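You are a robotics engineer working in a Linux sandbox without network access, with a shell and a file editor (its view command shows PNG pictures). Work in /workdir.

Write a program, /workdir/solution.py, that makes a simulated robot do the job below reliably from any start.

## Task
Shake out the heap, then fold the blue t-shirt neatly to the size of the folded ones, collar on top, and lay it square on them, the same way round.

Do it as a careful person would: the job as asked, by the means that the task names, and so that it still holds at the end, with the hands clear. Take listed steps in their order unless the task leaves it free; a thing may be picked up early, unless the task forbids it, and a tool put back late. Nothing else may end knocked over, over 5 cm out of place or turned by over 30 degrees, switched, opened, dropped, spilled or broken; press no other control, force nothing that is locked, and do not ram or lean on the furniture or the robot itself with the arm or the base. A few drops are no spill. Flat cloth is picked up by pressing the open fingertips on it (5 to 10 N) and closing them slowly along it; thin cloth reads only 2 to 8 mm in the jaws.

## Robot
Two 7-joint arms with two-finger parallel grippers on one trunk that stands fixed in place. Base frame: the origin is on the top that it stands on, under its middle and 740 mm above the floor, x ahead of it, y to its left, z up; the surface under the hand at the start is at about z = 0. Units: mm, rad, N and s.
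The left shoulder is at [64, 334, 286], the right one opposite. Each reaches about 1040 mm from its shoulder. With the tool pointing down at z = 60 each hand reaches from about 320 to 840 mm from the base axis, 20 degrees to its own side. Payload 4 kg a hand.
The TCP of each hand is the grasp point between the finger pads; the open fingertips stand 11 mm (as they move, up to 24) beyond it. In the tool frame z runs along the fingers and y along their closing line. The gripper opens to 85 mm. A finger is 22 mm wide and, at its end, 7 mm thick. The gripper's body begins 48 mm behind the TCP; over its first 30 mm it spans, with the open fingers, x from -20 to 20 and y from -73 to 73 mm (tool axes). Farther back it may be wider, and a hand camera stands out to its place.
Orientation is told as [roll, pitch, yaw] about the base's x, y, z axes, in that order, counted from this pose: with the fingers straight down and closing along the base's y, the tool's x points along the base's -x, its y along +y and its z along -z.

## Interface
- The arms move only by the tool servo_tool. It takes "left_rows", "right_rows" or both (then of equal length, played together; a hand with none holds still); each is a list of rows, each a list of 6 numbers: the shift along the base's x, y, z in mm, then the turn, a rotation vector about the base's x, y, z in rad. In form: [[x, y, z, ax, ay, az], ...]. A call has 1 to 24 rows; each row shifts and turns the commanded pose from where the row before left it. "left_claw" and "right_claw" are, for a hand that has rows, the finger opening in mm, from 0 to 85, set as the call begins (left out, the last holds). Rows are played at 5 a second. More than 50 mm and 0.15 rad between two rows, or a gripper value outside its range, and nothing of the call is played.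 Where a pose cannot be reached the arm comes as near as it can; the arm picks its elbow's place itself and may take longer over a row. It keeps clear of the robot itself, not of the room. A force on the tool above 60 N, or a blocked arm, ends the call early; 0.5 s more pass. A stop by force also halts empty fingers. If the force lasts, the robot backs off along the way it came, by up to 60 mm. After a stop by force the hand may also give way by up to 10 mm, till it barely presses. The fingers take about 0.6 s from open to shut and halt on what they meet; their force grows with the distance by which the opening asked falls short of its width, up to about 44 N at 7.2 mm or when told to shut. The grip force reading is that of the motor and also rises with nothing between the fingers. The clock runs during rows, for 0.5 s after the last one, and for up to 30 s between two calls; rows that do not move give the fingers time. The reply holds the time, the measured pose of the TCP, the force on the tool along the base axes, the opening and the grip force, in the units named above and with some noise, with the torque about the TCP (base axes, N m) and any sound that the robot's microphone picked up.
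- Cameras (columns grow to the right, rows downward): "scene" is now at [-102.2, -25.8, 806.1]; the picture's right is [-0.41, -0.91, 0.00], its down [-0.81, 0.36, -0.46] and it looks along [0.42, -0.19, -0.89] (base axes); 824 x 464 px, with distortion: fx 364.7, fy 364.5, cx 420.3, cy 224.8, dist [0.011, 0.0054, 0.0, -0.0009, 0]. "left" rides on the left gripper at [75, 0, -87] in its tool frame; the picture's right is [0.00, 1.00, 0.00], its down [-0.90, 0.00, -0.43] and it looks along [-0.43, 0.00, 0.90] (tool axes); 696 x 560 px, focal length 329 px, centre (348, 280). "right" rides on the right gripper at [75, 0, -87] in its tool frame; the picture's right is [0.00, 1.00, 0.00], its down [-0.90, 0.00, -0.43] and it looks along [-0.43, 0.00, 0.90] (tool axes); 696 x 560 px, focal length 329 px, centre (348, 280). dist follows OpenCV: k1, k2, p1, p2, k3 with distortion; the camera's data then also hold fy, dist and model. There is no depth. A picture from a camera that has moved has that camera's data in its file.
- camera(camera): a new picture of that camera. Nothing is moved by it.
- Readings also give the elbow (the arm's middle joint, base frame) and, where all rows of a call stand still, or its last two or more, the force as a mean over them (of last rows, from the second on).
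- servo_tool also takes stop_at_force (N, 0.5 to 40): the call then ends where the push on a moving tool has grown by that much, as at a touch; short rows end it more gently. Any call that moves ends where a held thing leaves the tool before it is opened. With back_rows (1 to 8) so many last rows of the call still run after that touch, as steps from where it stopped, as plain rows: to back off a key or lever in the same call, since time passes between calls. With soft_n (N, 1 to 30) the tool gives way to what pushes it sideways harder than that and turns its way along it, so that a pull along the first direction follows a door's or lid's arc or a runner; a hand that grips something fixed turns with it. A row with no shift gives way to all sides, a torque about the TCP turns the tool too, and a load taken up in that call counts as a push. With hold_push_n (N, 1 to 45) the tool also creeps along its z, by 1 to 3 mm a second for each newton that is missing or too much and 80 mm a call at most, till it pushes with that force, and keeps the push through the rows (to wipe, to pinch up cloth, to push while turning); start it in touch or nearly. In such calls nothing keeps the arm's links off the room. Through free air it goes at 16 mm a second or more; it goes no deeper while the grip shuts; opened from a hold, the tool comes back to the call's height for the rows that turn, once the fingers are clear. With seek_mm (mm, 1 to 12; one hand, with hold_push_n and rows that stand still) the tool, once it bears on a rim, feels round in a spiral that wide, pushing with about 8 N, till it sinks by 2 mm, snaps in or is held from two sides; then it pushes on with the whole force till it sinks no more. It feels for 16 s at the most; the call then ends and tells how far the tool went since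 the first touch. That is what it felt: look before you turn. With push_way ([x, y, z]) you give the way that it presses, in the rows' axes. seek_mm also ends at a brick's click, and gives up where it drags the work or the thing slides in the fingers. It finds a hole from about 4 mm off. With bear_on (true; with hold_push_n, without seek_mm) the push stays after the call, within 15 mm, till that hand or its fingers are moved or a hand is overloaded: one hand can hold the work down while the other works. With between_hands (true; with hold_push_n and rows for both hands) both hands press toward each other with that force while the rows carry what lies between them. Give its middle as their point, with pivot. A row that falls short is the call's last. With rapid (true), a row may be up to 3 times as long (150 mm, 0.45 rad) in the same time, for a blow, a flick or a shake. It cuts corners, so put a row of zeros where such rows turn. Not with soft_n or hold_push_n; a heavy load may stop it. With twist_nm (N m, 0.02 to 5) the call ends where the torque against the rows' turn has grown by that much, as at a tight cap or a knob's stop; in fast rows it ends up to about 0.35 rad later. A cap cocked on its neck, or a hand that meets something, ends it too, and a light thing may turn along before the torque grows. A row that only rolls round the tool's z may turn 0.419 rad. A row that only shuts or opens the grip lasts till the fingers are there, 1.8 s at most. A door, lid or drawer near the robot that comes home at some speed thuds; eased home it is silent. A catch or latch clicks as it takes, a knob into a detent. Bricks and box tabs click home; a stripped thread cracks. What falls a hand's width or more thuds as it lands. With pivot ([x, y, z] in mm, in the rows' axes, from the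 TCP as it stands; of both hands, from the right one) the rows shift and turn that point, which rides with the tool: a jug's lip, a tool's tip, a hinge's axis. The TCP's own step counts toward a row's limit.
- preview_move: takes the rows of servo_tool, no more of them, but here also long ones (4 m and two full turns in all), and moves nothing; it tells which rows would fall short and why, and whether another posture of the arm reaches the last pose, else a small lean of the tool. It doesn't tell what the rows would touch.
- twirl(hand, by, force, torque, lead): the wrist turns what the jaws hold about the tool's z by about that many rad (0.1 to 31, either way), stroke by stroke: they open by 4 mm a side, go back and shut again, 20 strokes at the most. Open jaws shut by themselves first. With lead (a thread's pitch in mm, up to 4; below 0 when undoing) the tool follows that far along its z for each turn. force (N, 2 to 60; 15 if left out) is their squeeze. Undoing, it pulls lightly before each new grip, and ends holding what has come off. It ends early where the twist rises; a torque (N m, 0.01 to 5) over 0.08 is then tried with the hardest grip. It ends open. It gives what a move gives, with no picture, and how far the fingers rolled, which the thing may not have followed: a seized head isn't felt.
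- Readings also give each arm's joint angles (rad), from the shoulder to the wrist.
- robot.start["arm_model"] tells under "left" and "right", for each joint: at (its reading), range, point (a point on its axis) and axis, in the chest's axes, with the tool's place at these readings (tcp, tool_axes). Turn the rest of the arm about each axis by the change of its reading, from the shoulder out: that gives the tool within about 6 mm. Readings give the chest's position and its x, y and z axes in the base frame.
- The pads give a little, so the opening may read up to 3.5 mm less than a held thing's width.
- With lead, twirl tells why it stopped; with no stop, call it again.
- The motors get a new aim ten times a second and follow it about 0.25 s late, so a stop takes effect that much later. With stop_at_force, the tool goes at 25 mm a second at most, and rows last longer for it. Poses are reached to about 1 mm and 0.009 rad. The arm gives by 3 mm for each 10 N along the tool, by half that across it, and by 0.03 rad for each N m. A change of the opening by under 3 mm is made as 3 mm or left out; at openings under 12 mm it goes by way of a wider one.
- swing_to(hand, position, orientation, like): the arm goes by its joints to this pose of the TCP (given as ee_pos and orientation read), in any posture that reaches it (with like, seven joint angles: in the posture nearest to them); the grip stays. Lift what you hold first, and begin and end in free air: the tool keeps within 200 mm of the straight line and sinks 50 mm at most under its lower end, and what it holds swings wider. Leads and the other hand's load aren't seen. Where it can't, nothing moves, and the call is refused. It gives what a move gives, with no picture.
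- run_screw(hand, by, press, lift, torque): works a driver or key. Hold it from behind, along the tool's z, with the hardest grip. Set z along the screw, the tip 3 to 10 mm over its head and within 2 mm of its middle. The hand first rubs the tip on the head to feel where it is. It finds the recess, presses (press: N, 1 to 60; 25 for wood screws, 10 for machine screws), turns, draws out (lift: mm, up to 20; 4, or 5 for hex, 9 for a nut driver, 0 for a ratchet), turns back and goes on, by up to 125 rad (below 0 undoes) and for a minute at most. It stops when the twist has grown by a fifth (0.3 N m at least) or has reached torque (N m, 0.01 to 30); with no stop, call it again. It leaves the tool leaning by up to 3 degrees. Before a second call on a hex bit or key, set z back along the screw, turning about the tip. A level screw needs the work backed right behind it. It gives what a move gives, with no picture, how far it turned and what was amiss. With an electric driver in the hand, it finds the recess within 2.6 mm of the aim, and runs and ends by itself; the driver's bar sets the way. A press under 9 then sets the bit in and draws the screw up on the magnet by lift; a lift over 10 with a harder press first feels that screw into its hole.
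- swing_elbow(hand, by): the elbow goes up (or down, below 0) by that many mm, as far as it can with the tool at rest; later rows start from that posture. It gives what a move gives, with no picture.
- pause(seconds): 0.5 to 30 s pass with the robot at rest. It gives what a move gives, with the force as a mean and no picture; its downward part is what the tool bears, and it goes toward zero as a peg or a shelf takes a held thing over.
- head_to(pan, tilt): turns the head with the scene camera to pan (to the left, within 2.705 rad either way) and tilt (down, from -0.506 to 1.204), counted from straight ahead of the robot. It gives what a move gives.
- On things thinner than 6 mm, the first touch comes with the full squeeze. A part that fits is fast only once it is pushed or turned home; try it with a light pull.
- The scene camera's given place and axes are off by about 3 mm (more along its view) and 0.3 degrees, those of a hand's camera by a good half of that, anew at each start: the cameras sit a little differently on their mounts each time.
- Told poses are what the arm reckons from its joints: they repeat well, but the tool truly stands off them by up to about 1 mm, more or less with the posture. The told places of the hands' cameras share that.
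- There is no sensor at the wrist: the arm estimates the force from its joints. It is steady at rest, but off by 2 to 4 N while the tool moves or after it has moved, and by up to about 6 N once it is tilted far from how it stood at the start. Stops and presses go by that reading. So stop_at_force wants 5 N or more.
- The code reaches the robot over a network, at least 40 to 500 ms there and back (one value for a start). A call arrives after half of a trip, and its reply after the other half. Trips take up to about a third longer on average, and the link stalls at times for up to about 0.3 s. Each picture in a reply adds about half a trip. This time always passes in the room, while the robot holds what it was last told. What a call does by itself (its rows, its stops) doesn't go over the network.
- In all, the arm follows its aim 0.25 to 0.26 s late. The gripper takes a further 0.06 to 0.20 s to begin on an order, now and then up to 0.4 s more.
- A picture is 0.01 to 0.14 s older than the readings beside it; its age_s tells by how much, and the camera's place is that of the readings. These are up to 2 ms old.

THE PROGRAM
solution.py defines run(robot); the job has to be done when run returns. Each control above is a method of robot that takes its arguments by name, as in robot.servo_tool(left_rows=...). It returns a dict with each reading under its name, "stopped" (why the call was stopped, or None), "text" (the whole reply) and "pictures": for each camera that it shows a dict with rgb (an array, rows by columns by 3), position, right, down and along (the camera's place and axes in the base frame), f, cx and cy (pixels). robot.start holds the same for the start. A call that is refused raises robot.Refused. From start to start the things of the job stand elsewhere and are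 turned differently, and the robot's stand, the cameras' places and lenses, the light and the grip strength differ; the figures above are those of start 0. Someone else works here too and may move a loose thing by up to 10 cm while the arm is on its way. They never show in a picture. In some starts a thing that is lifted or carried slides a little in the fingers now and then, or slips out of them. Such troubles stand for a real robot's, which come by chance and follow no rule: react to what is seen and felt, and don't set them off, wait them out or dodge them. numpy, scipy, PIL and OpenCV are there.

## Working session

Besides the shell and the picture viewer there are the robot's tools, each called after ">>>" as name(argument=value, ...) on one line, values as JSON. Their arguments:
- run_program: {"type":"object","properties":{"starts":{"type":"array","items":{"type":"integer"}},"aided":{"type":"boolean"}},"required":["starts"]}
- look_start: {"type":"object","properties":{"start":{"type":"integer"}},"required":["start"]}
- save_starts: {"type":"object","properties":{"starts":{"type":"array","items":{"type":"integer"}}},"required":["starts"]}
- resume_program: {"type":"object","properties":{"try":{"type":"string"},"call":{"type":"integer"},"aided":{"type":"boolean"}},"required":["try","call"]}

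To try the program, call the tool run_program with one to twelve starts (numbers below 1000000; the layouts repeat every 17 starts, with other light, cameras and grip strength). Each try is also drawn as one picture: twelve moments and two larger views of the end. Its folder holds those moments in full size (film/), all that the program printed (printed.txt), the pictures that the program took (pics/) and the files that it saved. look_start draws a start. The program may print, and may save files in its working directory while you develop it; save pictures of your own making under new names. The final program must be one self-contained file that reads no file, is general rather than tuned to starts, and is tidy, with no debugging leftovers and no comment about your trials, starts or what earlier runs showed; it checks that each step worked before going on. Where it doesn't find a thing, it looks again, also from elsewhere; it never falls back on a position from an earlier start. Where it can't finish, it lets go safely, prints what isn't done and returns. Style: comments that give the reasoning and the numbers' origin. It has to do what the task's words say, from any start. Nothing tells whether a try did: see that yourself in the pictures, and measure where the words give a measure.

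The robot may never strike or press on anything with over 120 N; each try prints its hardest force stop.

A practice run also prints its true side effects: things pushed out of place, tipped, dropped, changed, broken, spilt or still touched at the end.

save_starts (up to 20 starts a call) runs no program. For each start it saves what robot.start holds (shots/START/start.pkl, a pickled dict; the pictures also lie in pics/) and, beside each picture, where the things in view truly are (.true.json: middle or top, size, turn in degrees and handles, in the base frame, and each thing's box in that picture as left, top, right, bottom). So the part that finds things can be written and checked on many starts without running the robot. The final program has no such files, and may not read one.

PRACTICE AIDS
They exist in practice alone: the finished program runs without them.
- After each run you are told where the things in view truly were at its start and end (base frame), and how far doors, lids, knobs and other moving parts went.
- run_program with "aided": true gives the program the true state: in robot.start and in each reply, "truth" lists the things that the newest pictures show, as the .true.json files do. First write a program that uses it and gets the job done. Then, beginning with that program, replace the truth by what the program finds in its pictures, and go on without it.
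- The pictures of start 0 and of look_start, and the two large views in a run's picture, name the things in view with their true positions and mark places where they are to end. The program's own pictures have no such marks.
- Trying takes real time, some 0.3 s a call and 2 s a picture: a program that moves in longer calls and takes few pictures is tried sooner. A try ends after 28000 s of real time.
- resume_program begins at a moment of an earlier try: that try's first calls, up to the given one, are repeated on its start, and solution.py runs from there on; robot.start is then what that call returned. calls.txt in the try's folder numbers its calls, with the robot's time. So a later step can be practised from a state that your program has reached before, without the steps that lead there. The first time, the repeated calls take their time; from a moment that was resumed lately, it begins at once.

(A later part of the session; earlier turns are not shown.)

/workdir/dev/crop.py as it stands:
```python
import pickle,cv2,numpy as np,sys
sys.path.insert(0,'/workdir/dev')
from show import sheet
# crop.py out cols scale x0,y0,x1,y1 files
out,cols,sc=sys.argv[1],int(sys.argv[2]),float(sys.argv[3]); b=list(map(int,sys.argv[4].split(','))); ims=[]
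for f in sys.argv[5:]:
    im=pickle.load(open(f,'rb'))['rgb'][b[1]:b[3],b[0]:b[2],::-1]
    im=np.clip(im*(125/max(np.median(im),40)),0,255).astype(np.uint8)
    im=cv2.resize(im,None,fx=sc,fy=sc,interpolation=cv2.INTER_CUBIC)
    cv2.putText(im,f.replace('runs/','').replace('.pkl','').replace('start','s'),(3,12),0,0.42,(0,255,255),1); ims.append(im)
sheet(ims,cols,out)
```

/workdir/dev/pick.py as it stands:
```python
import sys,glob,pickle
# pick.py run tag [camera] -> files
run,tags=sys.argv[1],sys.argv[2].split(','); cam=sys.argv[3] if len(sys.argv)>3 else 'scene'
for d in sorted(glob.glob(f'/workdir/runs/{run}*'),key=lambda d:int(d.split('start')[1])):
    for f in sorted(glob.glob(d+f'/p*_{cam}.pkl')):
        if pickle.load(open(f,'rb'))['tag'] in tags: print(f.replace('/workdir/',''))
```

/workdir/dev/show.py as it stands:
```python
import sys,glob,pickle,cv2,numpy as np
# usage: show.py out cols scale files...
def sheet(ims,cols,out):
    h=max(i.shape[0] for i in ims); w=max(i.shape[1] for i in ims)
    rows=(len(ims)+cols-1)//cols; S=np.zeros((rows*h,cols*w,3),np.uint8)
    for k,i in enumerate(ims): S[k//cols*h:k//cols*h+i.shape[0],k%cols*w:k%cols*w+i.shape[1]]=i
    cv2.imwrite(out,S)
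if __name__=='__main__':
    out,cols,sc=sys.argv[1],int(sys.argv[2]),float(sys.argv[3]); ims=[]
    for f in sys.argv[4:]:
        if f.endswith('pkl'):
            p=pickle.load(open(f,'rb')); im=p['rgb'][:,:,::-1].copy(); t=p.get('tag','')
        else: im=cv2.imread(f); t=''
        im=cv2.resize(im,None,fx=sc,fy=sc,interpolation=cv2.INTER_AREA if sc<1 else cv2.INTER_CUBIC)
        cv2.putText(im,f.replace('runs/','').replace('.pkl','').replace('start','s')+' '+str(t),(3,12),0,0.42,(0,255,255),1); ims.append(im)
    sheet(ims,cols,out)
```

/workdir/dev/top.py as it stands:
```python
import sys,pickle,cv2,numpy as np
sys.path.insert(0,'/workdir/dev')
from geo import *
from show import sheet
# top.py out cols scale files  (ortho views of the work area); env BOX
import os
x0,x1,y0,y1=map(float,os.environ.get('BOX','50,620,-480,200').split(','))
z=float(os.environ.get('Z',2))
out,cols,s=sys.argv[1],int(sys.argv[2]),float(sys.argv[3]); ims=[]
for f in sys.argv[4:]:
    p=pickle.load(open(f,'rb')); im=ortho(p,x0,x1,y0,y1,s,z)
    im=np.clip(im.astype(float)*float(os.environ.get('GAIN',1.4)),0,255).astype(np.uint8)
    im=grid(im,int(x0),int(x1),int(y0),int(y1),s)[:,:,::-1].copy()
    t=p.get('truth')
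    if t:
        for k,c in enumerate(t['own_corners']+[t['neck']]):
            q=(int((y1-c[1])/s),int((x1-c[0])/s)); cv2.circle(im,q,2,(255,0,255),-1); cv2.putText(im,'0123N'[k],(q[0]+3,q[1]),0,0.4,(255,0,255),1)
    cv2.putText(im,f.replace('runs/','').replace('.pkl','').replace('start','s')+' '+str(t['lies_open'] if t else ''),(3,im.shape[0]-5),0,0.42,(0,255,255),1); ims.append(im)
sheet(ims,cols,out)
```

>>> run_program(starts=[0,1,2,3,5,9,12,13], aided=true)

```text
start 0: the program ran to its end; ended at 285 s after 128 calls; force stops 0; side effects: shop tee is still touched; picture: runs/023_start0/film.png
truly, at the start (base frame, mm): blue t-shirt middle [231.0, -206.0, 36.0], its own corners (two of the hem, then the upper outer ends) [[226.0, -132.0, 1.0], [256.0, -178.0, 2.0], [241.0, -306.0, 1.0], [162.0, -161.0, 5.0]], the middle of its top edge [223.0, -239.0, 52.0], 17% lying open; white bead middle [245.0, -540.0, 23.0], turned 90.0 degrees; red bead middle [245.0, -600.0, 23.0], turned 90.0 degrees; lure propeller middle [183.0, -570.0, 26.0], turned 90.0 degrees; lure parts board middle [150.0, -570.0, 14.0], turned 90.0 degrees; striped lure body middle [57.0, -540.0, 36.0], turned 90.0 degrees
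truly, at the end (base frame, mm): blue t-shirt middle [401.0, -114.0, 336.0], its own corners (two of the hem, then the upper outer ends) [[399.0, -356.0, 489.0], [422.0, -364.0, 176.0], [418.0, -12.0, 80.0], [391.0, 16.0, 589.0]], the middle of its top edge [463.0, 42.0, 333.0], 12% lying open
^^^^^^^^^^^^^^^^^^^^^^^^^^^^^^^^^^^^^^^^^^^^^^^^^^^^^^^^^^^^^^^^^^^
  File "solution.py", line 149, in move
    self.check_hold()
    ~~~~~~~~~~~~~~~^^
  File "solution.py", line 112, in check_hold
    raise Trouble(f'the cloth left the {hand} hand')
<run_path>.Trouble: the cloth left the left hand

calls 128 t 284.9 real 1978

start 1: the program ran to its end; ended at 280 s after 136 calls; force stops 0; side effects: shop tee is still touched; picture: runs/023_start1/film.png
truly, at the start (base frame, mm): blue t-shirt middle [234.0, -219.0, 36.0], its own corners (two of the hem, then the upper outer ends) [[312.0, -222.0, 2.0], [232.0, -244.0, 5.0], [232.0, -120.0, 1.0], [295.0, -290.0, 2.0]], the middle of its top edge [148.0, -165.0, 5.0], 17% lying open; lure parts board middle [150.0, -570.0, 14.0], turned 90.0 degrees; lure propeller middle [120.0, -570.0, 26.0], turned 90.0 degrees; folded blue t-shirt middle [348.0, 193.0, 31.0], turned 99.0 degrees; striped lure body middle [57.0, -540.0, 36.0], turned 90.0 degrees; folded blue t-shirt middle [337.0, 181.0, 10.0], turned 97.0 degrees
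truly, at the end (base frame, mm): blue t-shirt middle [404.0, -118.0, 357.0], its own corners (two of the hem, then the upper outer ends) [[367.0, -337.0, 192.0], [397.0, -346.0, 479.0], [399.0, -22.0, 574.0], [388.0, -44.0, 100.0]], the middle of its top edge [437.0, -2.0, 330.0], 15% lying open
          ~~~~^^^
  File "solution.py", line 787, in run
    axes, grips = job.open_out(job.pick_heap())
                  ~~~~~~~~~~~~^^^^^^^^^^^^^^^^^
  File "solution.py", line 778, in open_out
    raise Trouble('the shirt would not come round')
<run_path>.Trouble: the shirt would not come round

calls 136 t 279.4 real 1938

start 2: the program ran to its end; ended at 338 s after 174 calls; force stops 0; side effects: none; picture: runs/023_start2/film.png
truly, at the start (base frame, mm): blue t-shirt middle [231.0, -206.0, 36.0], its own corners (two of the hem, then the upper outer ends) [[226.0, -132.0, 1.0], [256.0, -178.0, 2.0], [241.0, -306.0, 1.0], [162.0, -161.0, 5.0]], the middle of its top edge [223.0, -239.0, 52.0], 17% lying open; red bead middle [245.0, -600.0, 23.0], turned 90.0 degrees; white bead middle [245.0, -540.0, 23.0], turned 90.0 degrees; lure parts board middle [150.0, -570.0, 14.0], turned 90.0 degrees
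truly, at the end (base frame, mm): blue t-shirt middle [384.0, 298.0, 54.0], its own corners (two of the hem, then the upper outer ends) [[283.0, 207.0, 43.0], [311.0, 375.0, 43.0], [391.0, 309.0, 46.0], [277.0, 182.0, 10.0]], the middle of its top edge [310.0, 411.0, 59.0], 30% lying open; folded blue t-shirt middle [384.0, 298.0, 31.0], turned 85.0 degrees; folded blue t-shirt middle [375.0, 299.0, 10.0], turned 82.0 degrees; white bead middle [245.0, -540.0, 23.0], turned 90.0 degrees; red bead middle [245.0, -600.0, 23.0], turned 90.0 degrees; lure propeller middle [183.0, -570.0, 26.0], turned 90.0 degrees
calls 174 t 338.1 real 2232

start 3: the program ran to its end; ended at 294 s after 134 calls; force stops 0; side effects: shop tee is still touched; picture: runs/023_start3/film.png
truly, at the start (base frame, mm): blue t-shirt middle [184.0, -169.0, 36.0], its own corners (two of the hem, then the upper outer ends) [[262.0, -172.0, 2.0], [182.0, -194.0, 5.0], [182.0, -70.0, 1.0], [245.0, -240.0, 2.0]], the middle of its top edge [98.0, -115.0, 5.0], 17% lying open; red bead middle [195.0, -550.0, 23.0], turned 90.0 degrees; white bead middle [195.0, -490.0, 23.0], turned 90.0 degrees; lure parts board middle [100.0, -520.0, 14.0], turned 90.0 degrees
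truly, at the end (base frame, mm): blue t-shirt middle [400.0, -140.0, 320.0], its own corners (two of the hem, then the upper outer ends) [[385.0, -371.0, 480.0], [396.0, -383.0, 170.0], [401.0, -46.0, 55.0], [399.0, -14.0, 573.0]], the middle of its top edge [444.0, -7.0, 304.0], 12% lying open
          ~~~~^^^
  File "solution.py", line 787, in run
    axes, grips = job.open_out(job.pick_heap())
                  ~~~~~~~~~~~~^^^^^^^^^^^^^^^^^
  File "solution.py", line 778, in open_out
    raise Trouble('the shirt would not come round')
<run_path>.Trouble: the shirt would not come round

calls 134 t 293.3 real 1957

start 5: the program ran to its end; ended at 254 s after 137 calls; force stops 0; side effects: shop tee is still touched; picture: runs/023_start5/film.png
truly, at the start (base frame, mm): blue t-shirt middle [254.0, -202.0, 36.0], its own corners (two of the hem, then the upper outer ends) [[176.0, -198.0, 2.0], [256.0, -176.0, 5.0], [256.0, -300.0, 1.0], [193.0, -130.0, 2.0]], the middle of its top edge [340.0, -256.0, 5.0], 17% lying open; white bead middle [245.0, -540.0, 23.0], turned 90.0 degrees; red bead middle [245.0, -600.0, 23.0], turned 90.0 degrees; lure propeller middle [183.0, -570.0, 26.0], turned 90.0 degrees; lure parts board middle [150.0, -570.0, 14.0], turned 90.0 degrees; folded blue t-shirt middle [376.0, 249.0, 31.0], turned 101.0 degrees; striped lure body middle [57.0, -540.0, 36.0], turned 90.0 degrees; folded blue t-shirt middle [365.0, 237.0, 10.0], turned 99.0 degrees
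truly, at the end (base frame, mm): blue t-shirt middle [430.0, -196.0, 94.0], its own corners (two of the hem, then the upper outer ends) [[330.0, -103.0, 2.0], [361.0, 26.0, 2.0], [367.0, -148.0, 266.0], [476.0, -405.0, 32.0]], the middle of its top edge [384.0, -270.0, 120.0], 30% lying open; white bead middle [245.0, -540.0, 23.0], turned 90.0 degrees; red bead middle [245.0, -600.0, 23.0], turned 90.0 degrees; lure propeller middle [183.0, -570.0, 26.0], turned 90.0 degrees; lure parts board middle [150.0, -570.0, 14.0], turned 90.0 degrees; lure propeller middle [120.0, -570.0, 26.0], turned 90.0 degrees; striped lure body middle [57.0, -540.0, 36.0], turned 90.0 degrees
          ~~~~^^^
  File "solution.py", line 787, in run
    axes, grips = job.open_out(job.pick_heap())
                  ~~~~~~~~~~~~^^^^^^^^^^^^^^^^^
  File "solution.py", line 778, in open_out
    raise Trouble('the shirt would not come round')
<run_path>.Trouble: the shirt would not come round

calls 137 t 254.0 real 1894

start 9: the program ran to its end; ended at 392 s after 155 calls; force stops 0; side effects: none; picture: runs/023_start9/film.png
truly, at the start (base frame, mm): blue t-shirt middle [254.0, -202.0, 36.0], its own corners (two of the hem, then the upper outer ends) [[176.0, -198.0, 2.0], [256.0, -176.0, 5.0], [256.0, -300.0, 1.0], [193.0, -130.0, 2.0]], the middle of its top edge [340.0, -255.0, 5.0], 17% lying open; white bead middle [245.0, -540.0, 23.0], turned 90.0 degrees; red bead middle [245.0, -600.0, 23.0], turned 90.0 degrees; lure propeller middle [183.0, -570.0, 26.0], turned 90.0 degrees; folded blue t-shirt middle [332.0, 232.0, 31.0], turned 83.0 degrees; folded blue t-shirt middle [322.0, 235.0, 10.0], turned 80.0 degrees; lure parts board middle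 [150.0, -570.0, 14.0], turned 90.0 degrees; striped lure body middle [57.0, -540.0, 36.0], turned 90.0 degrees
truly, at the end (base frame, mm): blue t-shirt middle [337.0, 247.0, 51.0], its own corners (two of the hem, then the upper outer ends) [[220.0, 136.0, 43.0], [250.0, 371.0, 2.0], [311.0, 331.0, 46.0], [288.0, 239.0, 66.0]], the middle of its top edge [216.0, 281.0, 41.0], 32% lying open; folded blue t-shirt middle [332.0, 232.0, 31.0], turned 83.0 degrees; folded blue t-shirt middle [322.0, 235.0, 10.0], turned 80.0 degrees; white bead middle [245.0, -540.0, 23.0], turned 90.0 degrees; red bead middle [245.0, -600.0, 23.0], turned 90.0 degrees; lure propeller middle [183.0, -570.0, 26.0], turned 90.0 degrees
calls 155 t 390.7 real 2199

start 12: the program ran to its end; ended at 311 s after 153 calls; force stops 0; side effects: none; picture: runs/023_start12/film.png
truly, at the start (base frame, mm): blue t-shirt middle [257.0, -214.0, 36.0], its own corners (two of the hem, then the upper outer ends) [[262.0, -288.0, 1.0], [232.0, -242.0, 2.0], [247.0, -114.0, 1.0], [326.0, -259.0, 5.0]], the middle of its top edge [265.0, -181.0, 52.0], 17% lying open; white bead middle [245.0, -540.0, 23.0], turned 90.0 degrees; red bead middle [245.0, -600.0, 23.0], turned 90.0 degrees; lure propeller middle [183.0, -570.0, 26.0], turned 90.0 degrees; lure parts board middle [150.0, -570.0, 14.0], turned 90.0 degrees; striped lure body middle [57.0, -540.0, 36.0], turned 90.0 degrees
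truly, at the end (base frame, mm): blue t-shirt middle [357.0, 259.0, 52.0], its own corners (two of the hem, then the upper outer ends) [[262.0, 163.0, 51.0], [272.0, 369.0, 17.0], [340.0, 335.0, 52.0], [275.0, 187.0, 50.0]], the middle of its top edge [230.0, 297.0, 43.0], 32% lying open; folded blue t-shirt middle [348.0, 243.0, 31.0], turned 93.0 degrees; folded blue t-shirt middle [338.0, 237.0, 10.0], turned 90.0 degrees; white bead middle [245.0, -540.0, 23.0], turned 90.0 degrees; red bead middle [245.0, -600.0, 23.0], turned 90.0 degrees; lure propeller middle [183.0, -570.0, 26.0], turned 90.0 degrees
calls 153 t 310.9 real 1990

start 13: the program ran to its end; ended at 289 s after 136 calls; force stops 0; side effects: shop tee is still touched; picture: runs/023_start13/film.png
truly, at the start (base frame, mm): blue t-shirt middle [234.0, -219.0, 36.0], its own corners (two of the hem, then the upper outer ends) [[312.0, -222.0, 2.0], [232.0, -244.0, 5.0], [232.0, -120.0, 1.0], [295.0, -290.0, 2.0]], the middle of its top edge [148.0, -165.0, 5.0], 17% lying open; white bead middle [245.0, -540.0, 23.0], turned 90.0 degrees; lure parts board middle [150.0, -570.0, 14.0], turned 90.0 degrees
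truly, at the end (base frame, mm): blue t-shirt middle [401.0, -104.0, 341.0], its own corners (two of the hem, then the upper outer ends) [[377.0, -346.0, 170.0], [396.0, -346.0, 490.0], [400.0, 6.0, 587.0], [398.0, -2.0, 83.0]], the middle of its top edge [443.0, 42.0, 331.0], 12% lying open
          ~~~~^^^
  File "solution.py", line 787, in run
    axes, grips = job.open_out(job.pick_heap())
                  ~~~~~~~~~~~~^^^^^^^^^^^^^^^^^
  File "solution.py", line 778, in open_out
    raise Trouble('the shirt would not come round')
<run_path>.Trouble: the shirt would not come round

calls 136 t 288.5 real 1818
```

```bash
cd /workdir; cp -r src dev/src_v3; for s in 0 1 2 3 5 9 12 13; do echo "--- $s"; grep -E "^(length|diagonal|laid|near \{|corners|pile)" runs/023_start$s/log.txt | cut -c1-230; done; python3 dev/top.py /tmp/a.png 6 2.2 $(python3 dev/pick.py 023 lay_side,pull_straight | head -24);  python3 dev/top.py /tmp/b.png 6 2.2 $(python3 dev/pick.py 023 lay_side,pull_straight | tail -n +25)
```

```text
--- 0
pile [380.6 308.9] 9.637537956237793 209.6968536376953 237.46974182128906 42.0 0.9898974280104269 [34.  -3.3]
length 291.7084148422657
length 495.70841484226565
diagonal 1.0 1 [ 290.7 -305.3] 133.78080704072963 107932.0
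length 498.70841484226565
diagonal 0.8117647058823529 -1 [315.9  24.2] 47.165955581658636 93088.0
length 501.70841484226565
diagonal 0.9058823529411765 -1 [329.3  59.3] 40.142373706714636 113660.0
laid [396.   73.8] 5.388345937595559 print 9396.0 collar 1.0 near [ 0.  1.  1.  2.  2.  1. -2. -4.  5.  8.  8.  7.  4.  3. -0.] grips [array([153.8, 104.5]), array([ 81.9, 458.9])]
near {'left': array([218.2, 131.2]), 'right': array([114. , 473.7])}
--- 1
pile [352.7 193.2] 8.583621978759766 210.34185791015625 238.5954132080078 41.0 0.9769172466290693 [34.3 -3.1]
length 249.7084148422657
length 486.70841484226565
diagonal 0.9411764705882353 1 [ 307.1 -335.4] 134.75094022201645 90228.0
length 495.70841484226565
diagonal 0.611764705882353 -1 [367.1  21.4] 33.146621799733374 105076.0
length 528.7084148422657
diagonal 0.8235294117647058 -1 [259.4 -22.9] 48.70398425017942 117960.0
laid [418.5  35.7] -0.2634111228428165 print 0.0 collar 0.42168674698795183 near [  4.   2.   0.   1.  -1.  -5.  -7. -18. -29. -31. -33. -35. -38. -42. -45.] grips [array([140.4,  75.4]), array([102.4, 433.7])]
near {'left': array([196.3, 115.7]), 'right': array([114.6, 434.5])}
laid [417.6  30.1] -5.939029839396998 print 8308.0 collar 0.5301204819277109 near [  2.  -4.  -3.  -1.   0.   3.   3. -17. -35. -32. -35. -38. -41. -44. -48.] grips [array([165.7,  67.9]), array([117.6, 392.5])]
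--- 2
pile [384.  297.4] -5.826339721679672 206.49949645996094 233.52279663085938 52.0 0.9627580946748269 [ 32.2 -11.8]
length 297.7084148422657
length 462.70841484226565
diagonal 1.0 1 [ 263.7 -303.1] 127.38275773832137 112400.0
length 489.70841484226565
diagonal 0.9294117647058824 -1 [310.3  29.9] 40.784373843645355 99128.0
laid [388.3  74.4] 6.4871094489705285 print 0.0 collar 0.5662650602409639 near [-2. -0. -1.  1.  1.  1. -1. -3. -3.  1.  0. -0.  1.  0. -0.] grips [array([161. , 113.1]), array([ 79.7, 466. ])]
near {'left': array([210.5, 113.1]), 'right': array([113.9, 465.1])}
laid [367.5  70.4] 0.051924046895509966 print 9628.0 collar 1.0 near [ 2.  2.  1.  1. -0.  1. -1. -0.  9.  7.  1.  3.  3.  1.  1.] grips [array([223.5, 103.6]), array([126.7, 453.8])]
near {'left': array([168.4, 112.6]), 'right': array([107.6, 481.5])}
laid [462.6  54.5] -18.02882822279679 print 0.0 collar 0.5903614457831325 near [-15.  -6.  -2.  -1.   0.   1.   1.  -1.  -0.  -2.  -0.  -0.  -2.  -5. -10.] grips [array([108.6,  55.6]), array([163.2, 424.2])]
laid [481.5  59.8] -2.8098108887814823 print 0.0 collar 0.5180722891566265 near [ -7.  -6.  -1.   1.   2.   3.  -0.  -1.   5.   1.   2.   0.  -3.  -6. -10.] grips [array([96.4, 56.7]), array([168.2, 421.4])]
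near {'left': array([251.7, 171. ]), 'right': array([127.8, 468.5])}
corners {'left': array([-74.8,  39.8]), 'right': array([54.7, 14.2])}
corners {'left': array([-53.7, 294.4]), 'right': array([ 92.6, 300. ])}
--- 3
pile [278. 387.] -1.4033418597069752e-14 218.0 252.0 25.0 0.9552330691542044 [ 35.4 -12.6]
length 258.7084148422657
length 480.70841484226565
diagonal 0.611764705882353 1 [ 359.9 -371.5] 147.84331674659805 86860.0
length 522.7084148422657
diagonal 0.9294117647058824 -1 [256.1  20.7] 50.46331202830399 94880.0
length 501.70841484226565
diagonal 0.9294117647058824 -1 [305.8  67.3] 41.92387775384075 97388.0
laid [345.5  82.9] 9.56835857803984 print 9072.0 collar 0.9879518072289156 near [-1. -1.  0. -0.  1.  1.  0. -0.  6.  5. -1.  0.  2.  1. -0.] grips [array([167. ,  88.1]), array([ 68.7, 435.4])]
near {'left': array([210.2, 121.6]), 'right': array([124.7, 435.9])}
laid [364.3  57.5] -1.3461126098796998 print 0.0 collar 0.5301204819277109 near [ 12.   4.   0.   2.  -2.  -2. -13. -41. -58. -60. -59. -65. -67. -66. -63.] grips [array([192.2,  51.6]), array([115.8, 365.8])]
--- 5
pile [373.9 251.1] 10.407711029052734 202.114501953125 228.35470581054688 54.0 0.9814793769620966 [33.2 -2. ]
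length 270.7084148422657
length 495.70841484226565
diagonal 0.9529411764705882 1 [ 309.2 -326.4] 139.05707003587628 105544.0
length 513.7084148422657
diagonal 0.8470588235294118 -1 [339.2  13. ] 42.964316886581834 105252.0
laid [488.6  37.9] -12.195495597302717 print 12.0 collar 0.7831325301204819 near [ -64.  -88. -114. -140. -167. -192. -217. -242. -252. -237. -222. -207. -192. -171. -147.] grips [array([81.6, 39.3]), array([119.5, 395.3])]
length 351.70841484226565
length 468.70841484226565
diagonal 0.8705882352941177 1 [ 336.5 -355.8] 146.3010914018209 100452.0
--- 9
pile [331.5 231.4] -7.815284729003911 209.67950439453125 236.99037170410156 45.0 0.9878063439812508 [ 32.1 -13. ]
length 285.7084148422657
length 480.70841484226565
diagonal 0.9647058823529412 1 [ 285.5 -339.6] 138.7623365105338 104584.0
length 492.70841484226565
diagonal 0.8117647058823529 -1 [309.4  23.4] 40.874198871394626 111944.0
laid [393.9  70.5] 2.271435193465857 print 9340.0 collar 0.5783132530120482 near [-2. -0. -1.  1.  1.  1.  0. -0. 11. 11. 10.  8.  3. -2. -7.] grips [array([159.8,  92. ]), array([103.7, 450.4])]
near {'left': array([195.7, 144. ]), 'right': array([125.2, 475.3])}
laid [357.8  66.7] -0.2693164920372111 print 0.0 collar 0.8313253012048193 near [ 1.  3.  2.  2. -1. -1. -1. -6. -2. -1. -2.  2.  2. -0. -0.] grips [array([216. , 123.7]), array([145.2, 457.2])]
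laid [434.1  68.8] -0.8467656824858808 print 0.0 collar 1.0 near [-4. -1.  1.  1. -1.  1.  1. -1.  2. -0. -1.  3.  2.  2. -1.] grips [array([213.7, 121.7]), array([146.1, 457.3])]
near {'left': array([172.7, 195.2]), 'right': array([134.8, 465.2])}
corners {'left': array([-92.6, 465. ]), 'right': array([ 87.7, 463.3])}
corners {'left': array([-80.6, 195.1]), 'right': array([ 93.7, 200.7])}
--- 12
pile [346.4 244.7] 2.2025980949401855 209.54034423828125 237.7532196044922 43.0 0.9179386493550673 [33.6 -7.2]
length 390.70841484226565
length 468.70841484226565
diagonal 0.9411764705882353 -1 [368.1   8.5] 38.91817090941813 76440.0
length 510.70841484226565
diagonal 0.788235294117647 -1 [322.2  34.6] 45.085558417135495 110772.0
laid [384.6  57.1] 4.8543546474661365 print 9040.0 collar 0.9397590361445783 near [-2. -1.  1.  2.  2.  2.  1. -4.  3.  2.  2.  1. -1. -2. -5.] grips [array([165.6,  93.6]), array([ 94.6, 447.2])]
near {'left': array([193.9, 145.9]), 'right': array([117.9, 463.3])}
laid [348.9  53.1] 2.0631684468318654 print 0.0 collar 0.8433734939759037 near [ -7. -11.  -5.  -1.   0.   0.   2.   1. -18. -21. -21. -16. -11. -12. -11.] grips [array([217. , 128.6]), array([130.1, 442.9])]
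laid [451.8  60.7] -4.6882229753608735 print 0.0 collar 0.5662650602409639 near [ 2. -8. -6. -2.  0.  2.  1.  0.  1. -5. -3. -3. -2. -5. -5.] grips [array([204.2, 119.7]), array([144. , 440.7])]
near {'left': array([187.4, 194.2]), 'right': array([133.8, 462.2])}
corners {'left': array([-94.7,  25.8]), 'right': array([80.2, 51.8])}
corners {'left': array([-97.2, 308.5]), 'right': array([113.9, 318.1])}
--- 13
pile [373.9 290.7] 1.060911774635315 211.37188720703125 238.145751953125 42.0 0.9861992876758102 [34.6 -8.7]
length 258.7084148422657
length 486.70841484226565
diagonal 0.9764705882352941 1 [ 275.5 -298.3] 130.04128128355276 100300.0
length 519.7084148422657
diagonal 0.5764705882352941 -1 [390.4  95.3] 27.56032128022349 109792.0
length 528.7084148422657
diagonal 0.9764705882352941 -1 [258.   27.1] 48.81490687593587 117880.0
laid [381.3  76.4] 3.206318204944924 print 0.0 collar 0.9397590361445783 near [-0.  3.  4.  2.  0. -1. -5. -5. -0.  1.  1.  1.  0.  0. -2.] grips [array([169.6, 105.5]), array([108.9, 463.3])]
near {'left': array([214.2, 127.8]), 'right': array([117.5, 467.7])}
laid [479.6  65.1] -6.205153473590238 print 9636.0 collar 0.6506024096385542 near [ 94.  94.  94.  93.  88.  80.  50.  20.   1.  -0.  -1.  -5.  -6.  -9. -12.] grips [array([123.9, 100.5]), array([ 60.9, 448.1])]Traceback (most recent call last):
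  File "/workdir/dev/top.py", line 19, in <module>
    sheet(ims,cols,out)
    ~~~~~^^^^^^^^^^^^^^
  File "/workdir/dev/show.py", line 4, in sheet
    h=max(i.shape[0] for i in ims); w=max(i.shape[1] for i in ims)
ValueError: max() iterable argument is empty
```

View /tmp/a.png

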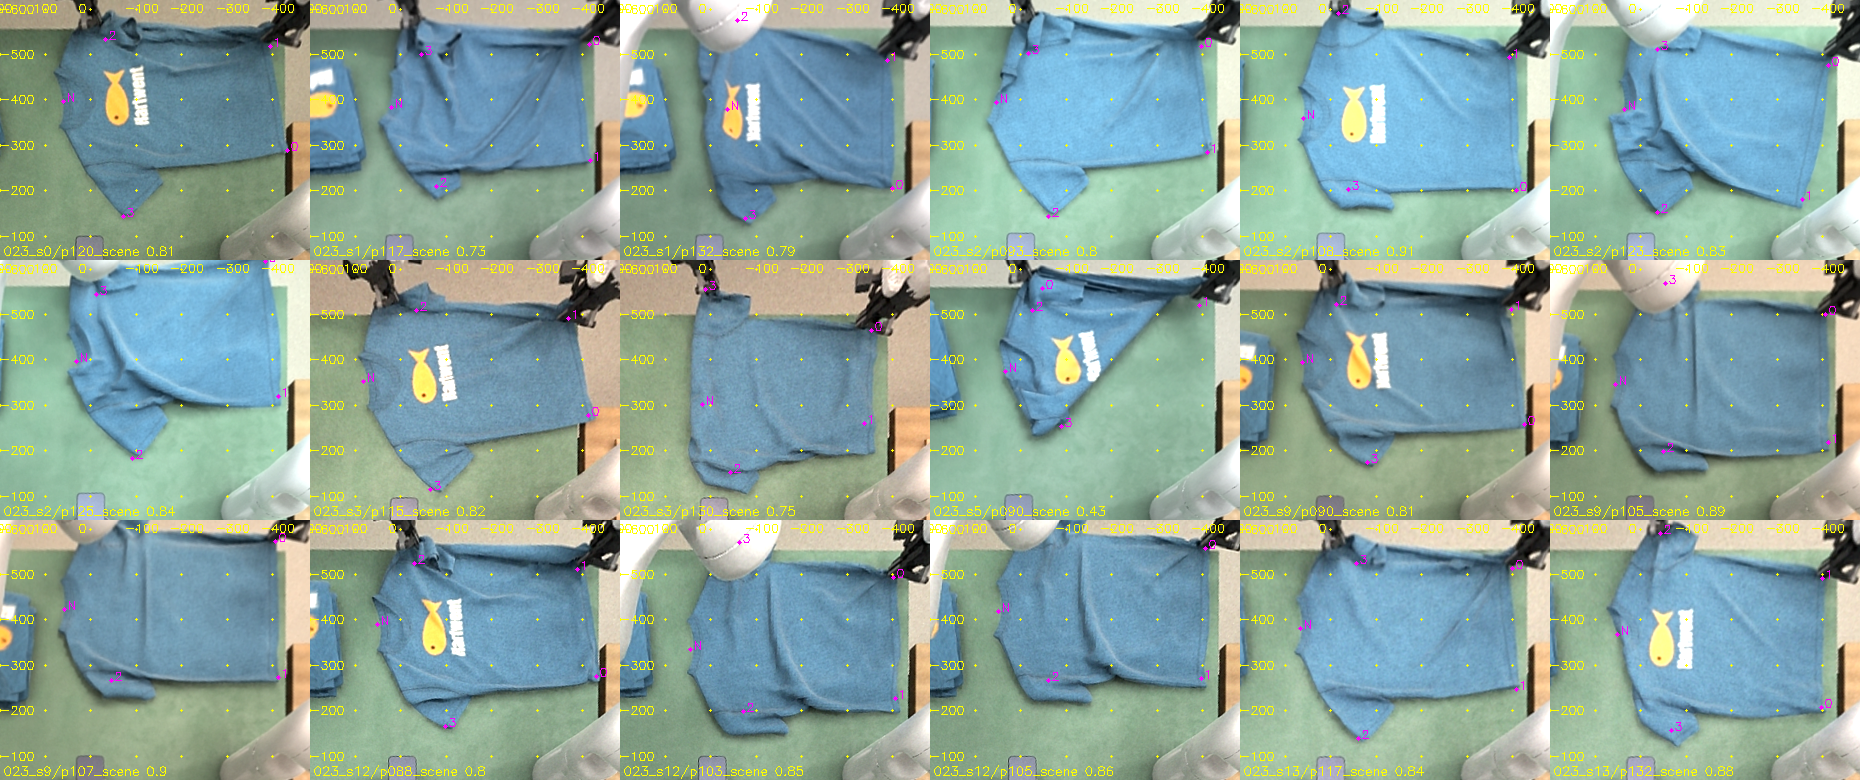

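```bash
cd /workdir && python3 dev/crop.py /tmp/a.png 7 0.85 270,0,580,400 $(python3 dev/pick.py 023 hold_side); python3 dev/top.py /tmp/b.png 6 2.2 $(python3 dev/pick.py 023 take_near_side,fold_side,fold_half, | grep -E "start(2|9|12)/" | awk -F'/p' '{ if ($2+0>104) print $0}')
```

```text
(no output)
```

View /tmp/a.png

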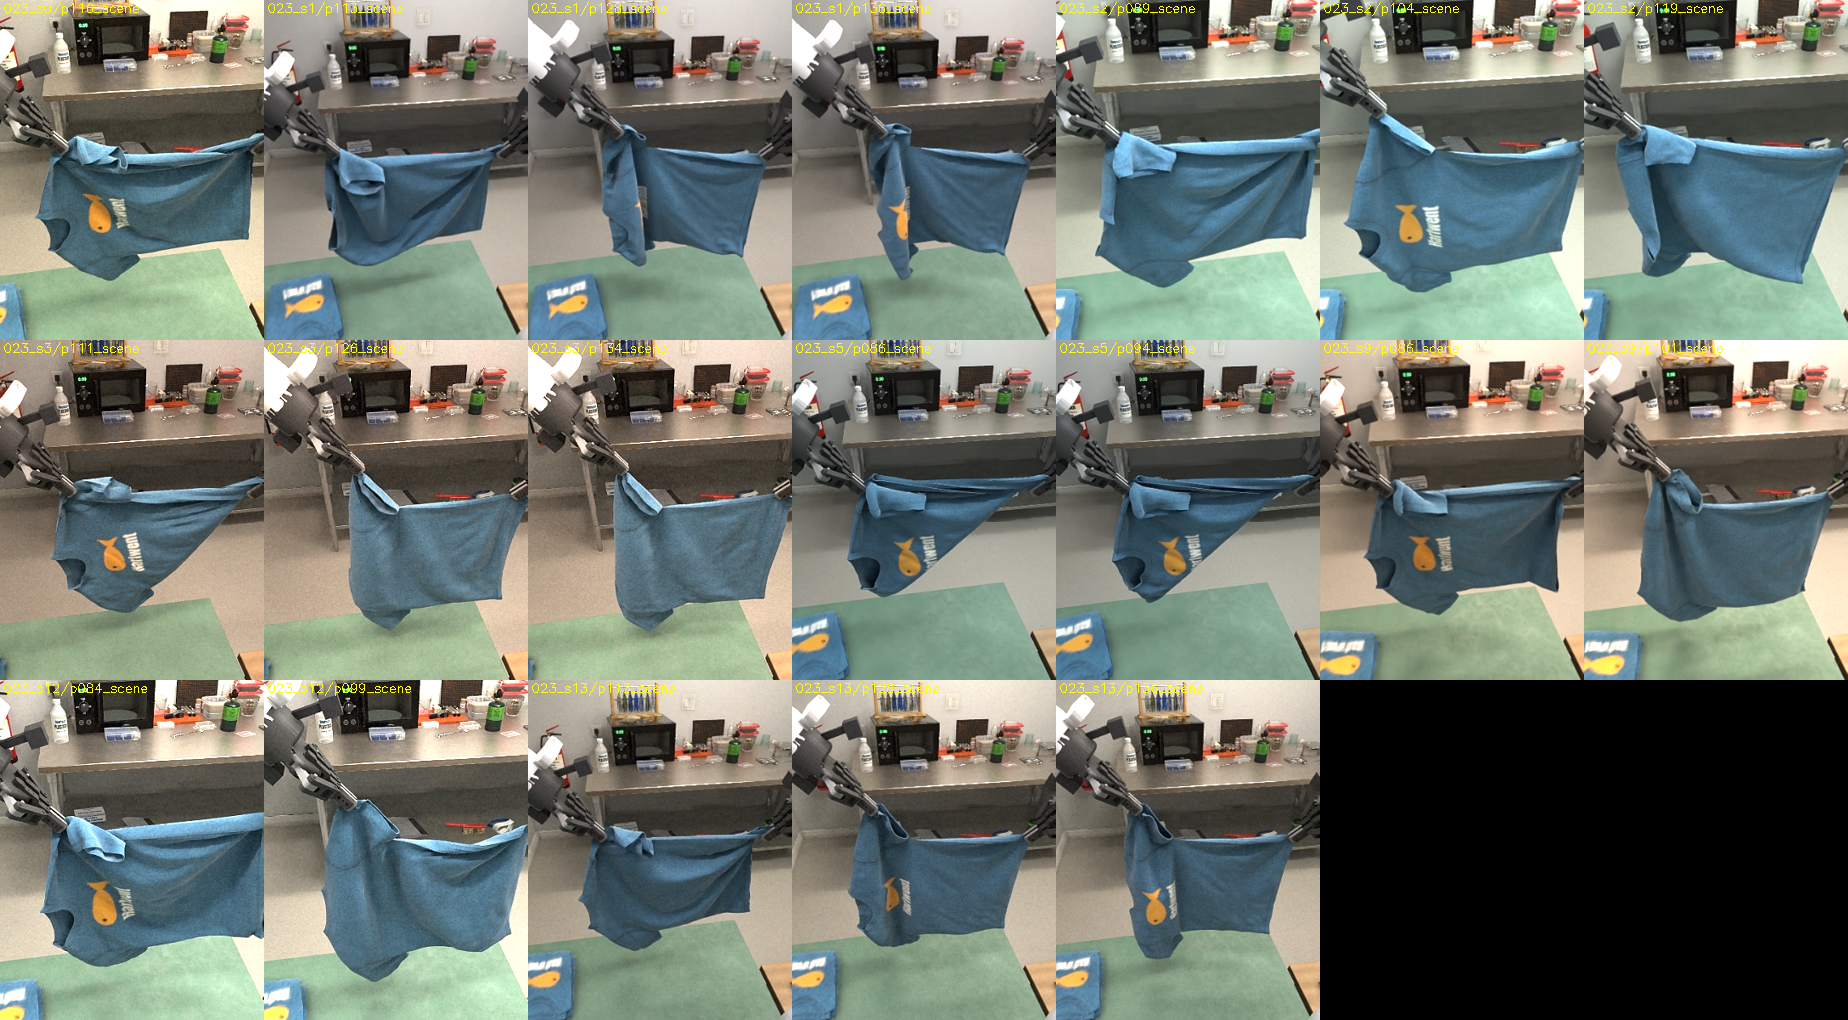

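View /tmp/b.png

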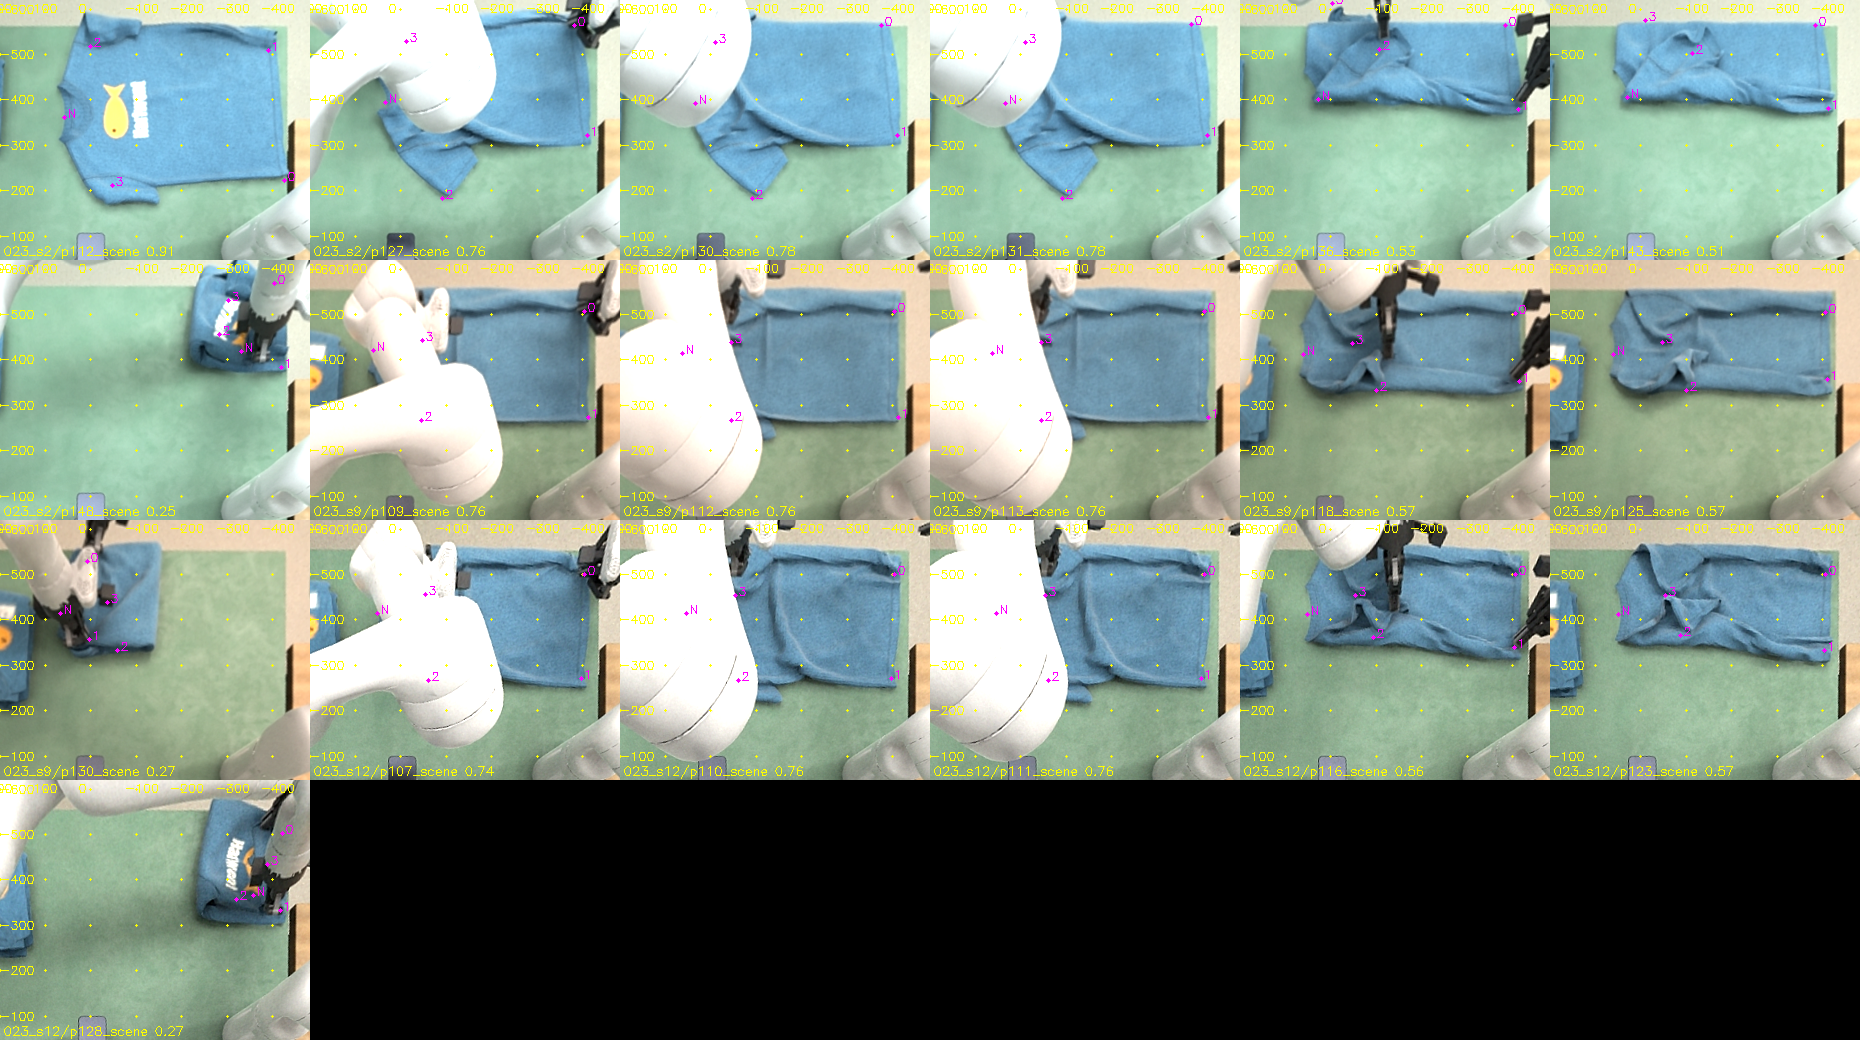

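```bash
cd /workdir && python3 dev/show.py /tmp/a.png 4 0.62 $(for s in 2 9 12; do python3 dev/pick.py 023_start$s fold_half,transfer left | grep start$s/; python3 dev/pick.py 023_start$s transfer | grep start$s/ | head -4 | tail -3 | sed -n '1p'; done); ls runs/023_start9/*.st runs/023_start12/*.st; python3 dev/crop.py /tmp/b.png 5 1.1 200,20,540,330 $(python3 dev/pick.py 023 transfer)
```

```text
runs/023_start12/s000_survey.st
runs/023_start12/s008_pick_heap.st
runs/023_start12/s015_take_lowest.st
runs/023_start12/s026_hand_over.st
runs/023_start12/s031_take_lowest.st
runs/023_start12/s041_lay_diagonal.st
runs/023_start12/s047_take_sleeve.st
runs/023_start12/s057_take_lowest.st
runs/023_start12/s068_lay_diagonal.st
runs/023_start12/s074_take_sleeve.st
runs/023_start12/s080_hold_side.st
runs/023_start12/s084_lay_side.st
runs/023_start12/s088_turn_over.st
runs/023_start12/s091_take_near_side.st
runs/023_start12/s095_hold_side.st
runs/023_start12/s099_lay_side.st
runs/023_start12/s103_pull_straight.st
runs/023_start12/s105_fold_side.st
runs/023_start12/s110_take_near_side.st
runs/023_start12/s114_fold_side.st
runs/023_start12/s118_fold_half.st
runs/023_start12/s132_transfer.st
runs/023_start9/s000_survey.st
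runs/023_start9/s008_pick_heap.st
runs/023_start9/s015_take_lowest.st
runs/023_start9/s026_hand_over.st
runs/023_start9/s031_take_lowest.st
runs/023_start9/s041_lay_diagonal.st
runs/023_start9/s047_take_sleeve.st
runs/023_start9/s059_take_lowest.st
runs/023_start9/s070_lay_diagonal.st
runs/023_start9/s076_take_sleeve.st
runs/023_start9/s082_hold_side.st
runs/023_start9/s086_lay_side.st
runs/023_start9/s090_turn_over.st
runs/023_start9/s093_take_near_side.st
runs/023_start9/s097_hold_side.st
runs/023_start9/s101_lay_side.st
runs/023_start9/s105_pull_straight.st
runs/023_start9/s107_fold_side.st
runs/023_start9/s112_take_near_side.st
runs/023_start9/s116_fold_side.st
runs/023_start9/s120_fold_half.st
runs/023_start9/s134_transfer.st
```

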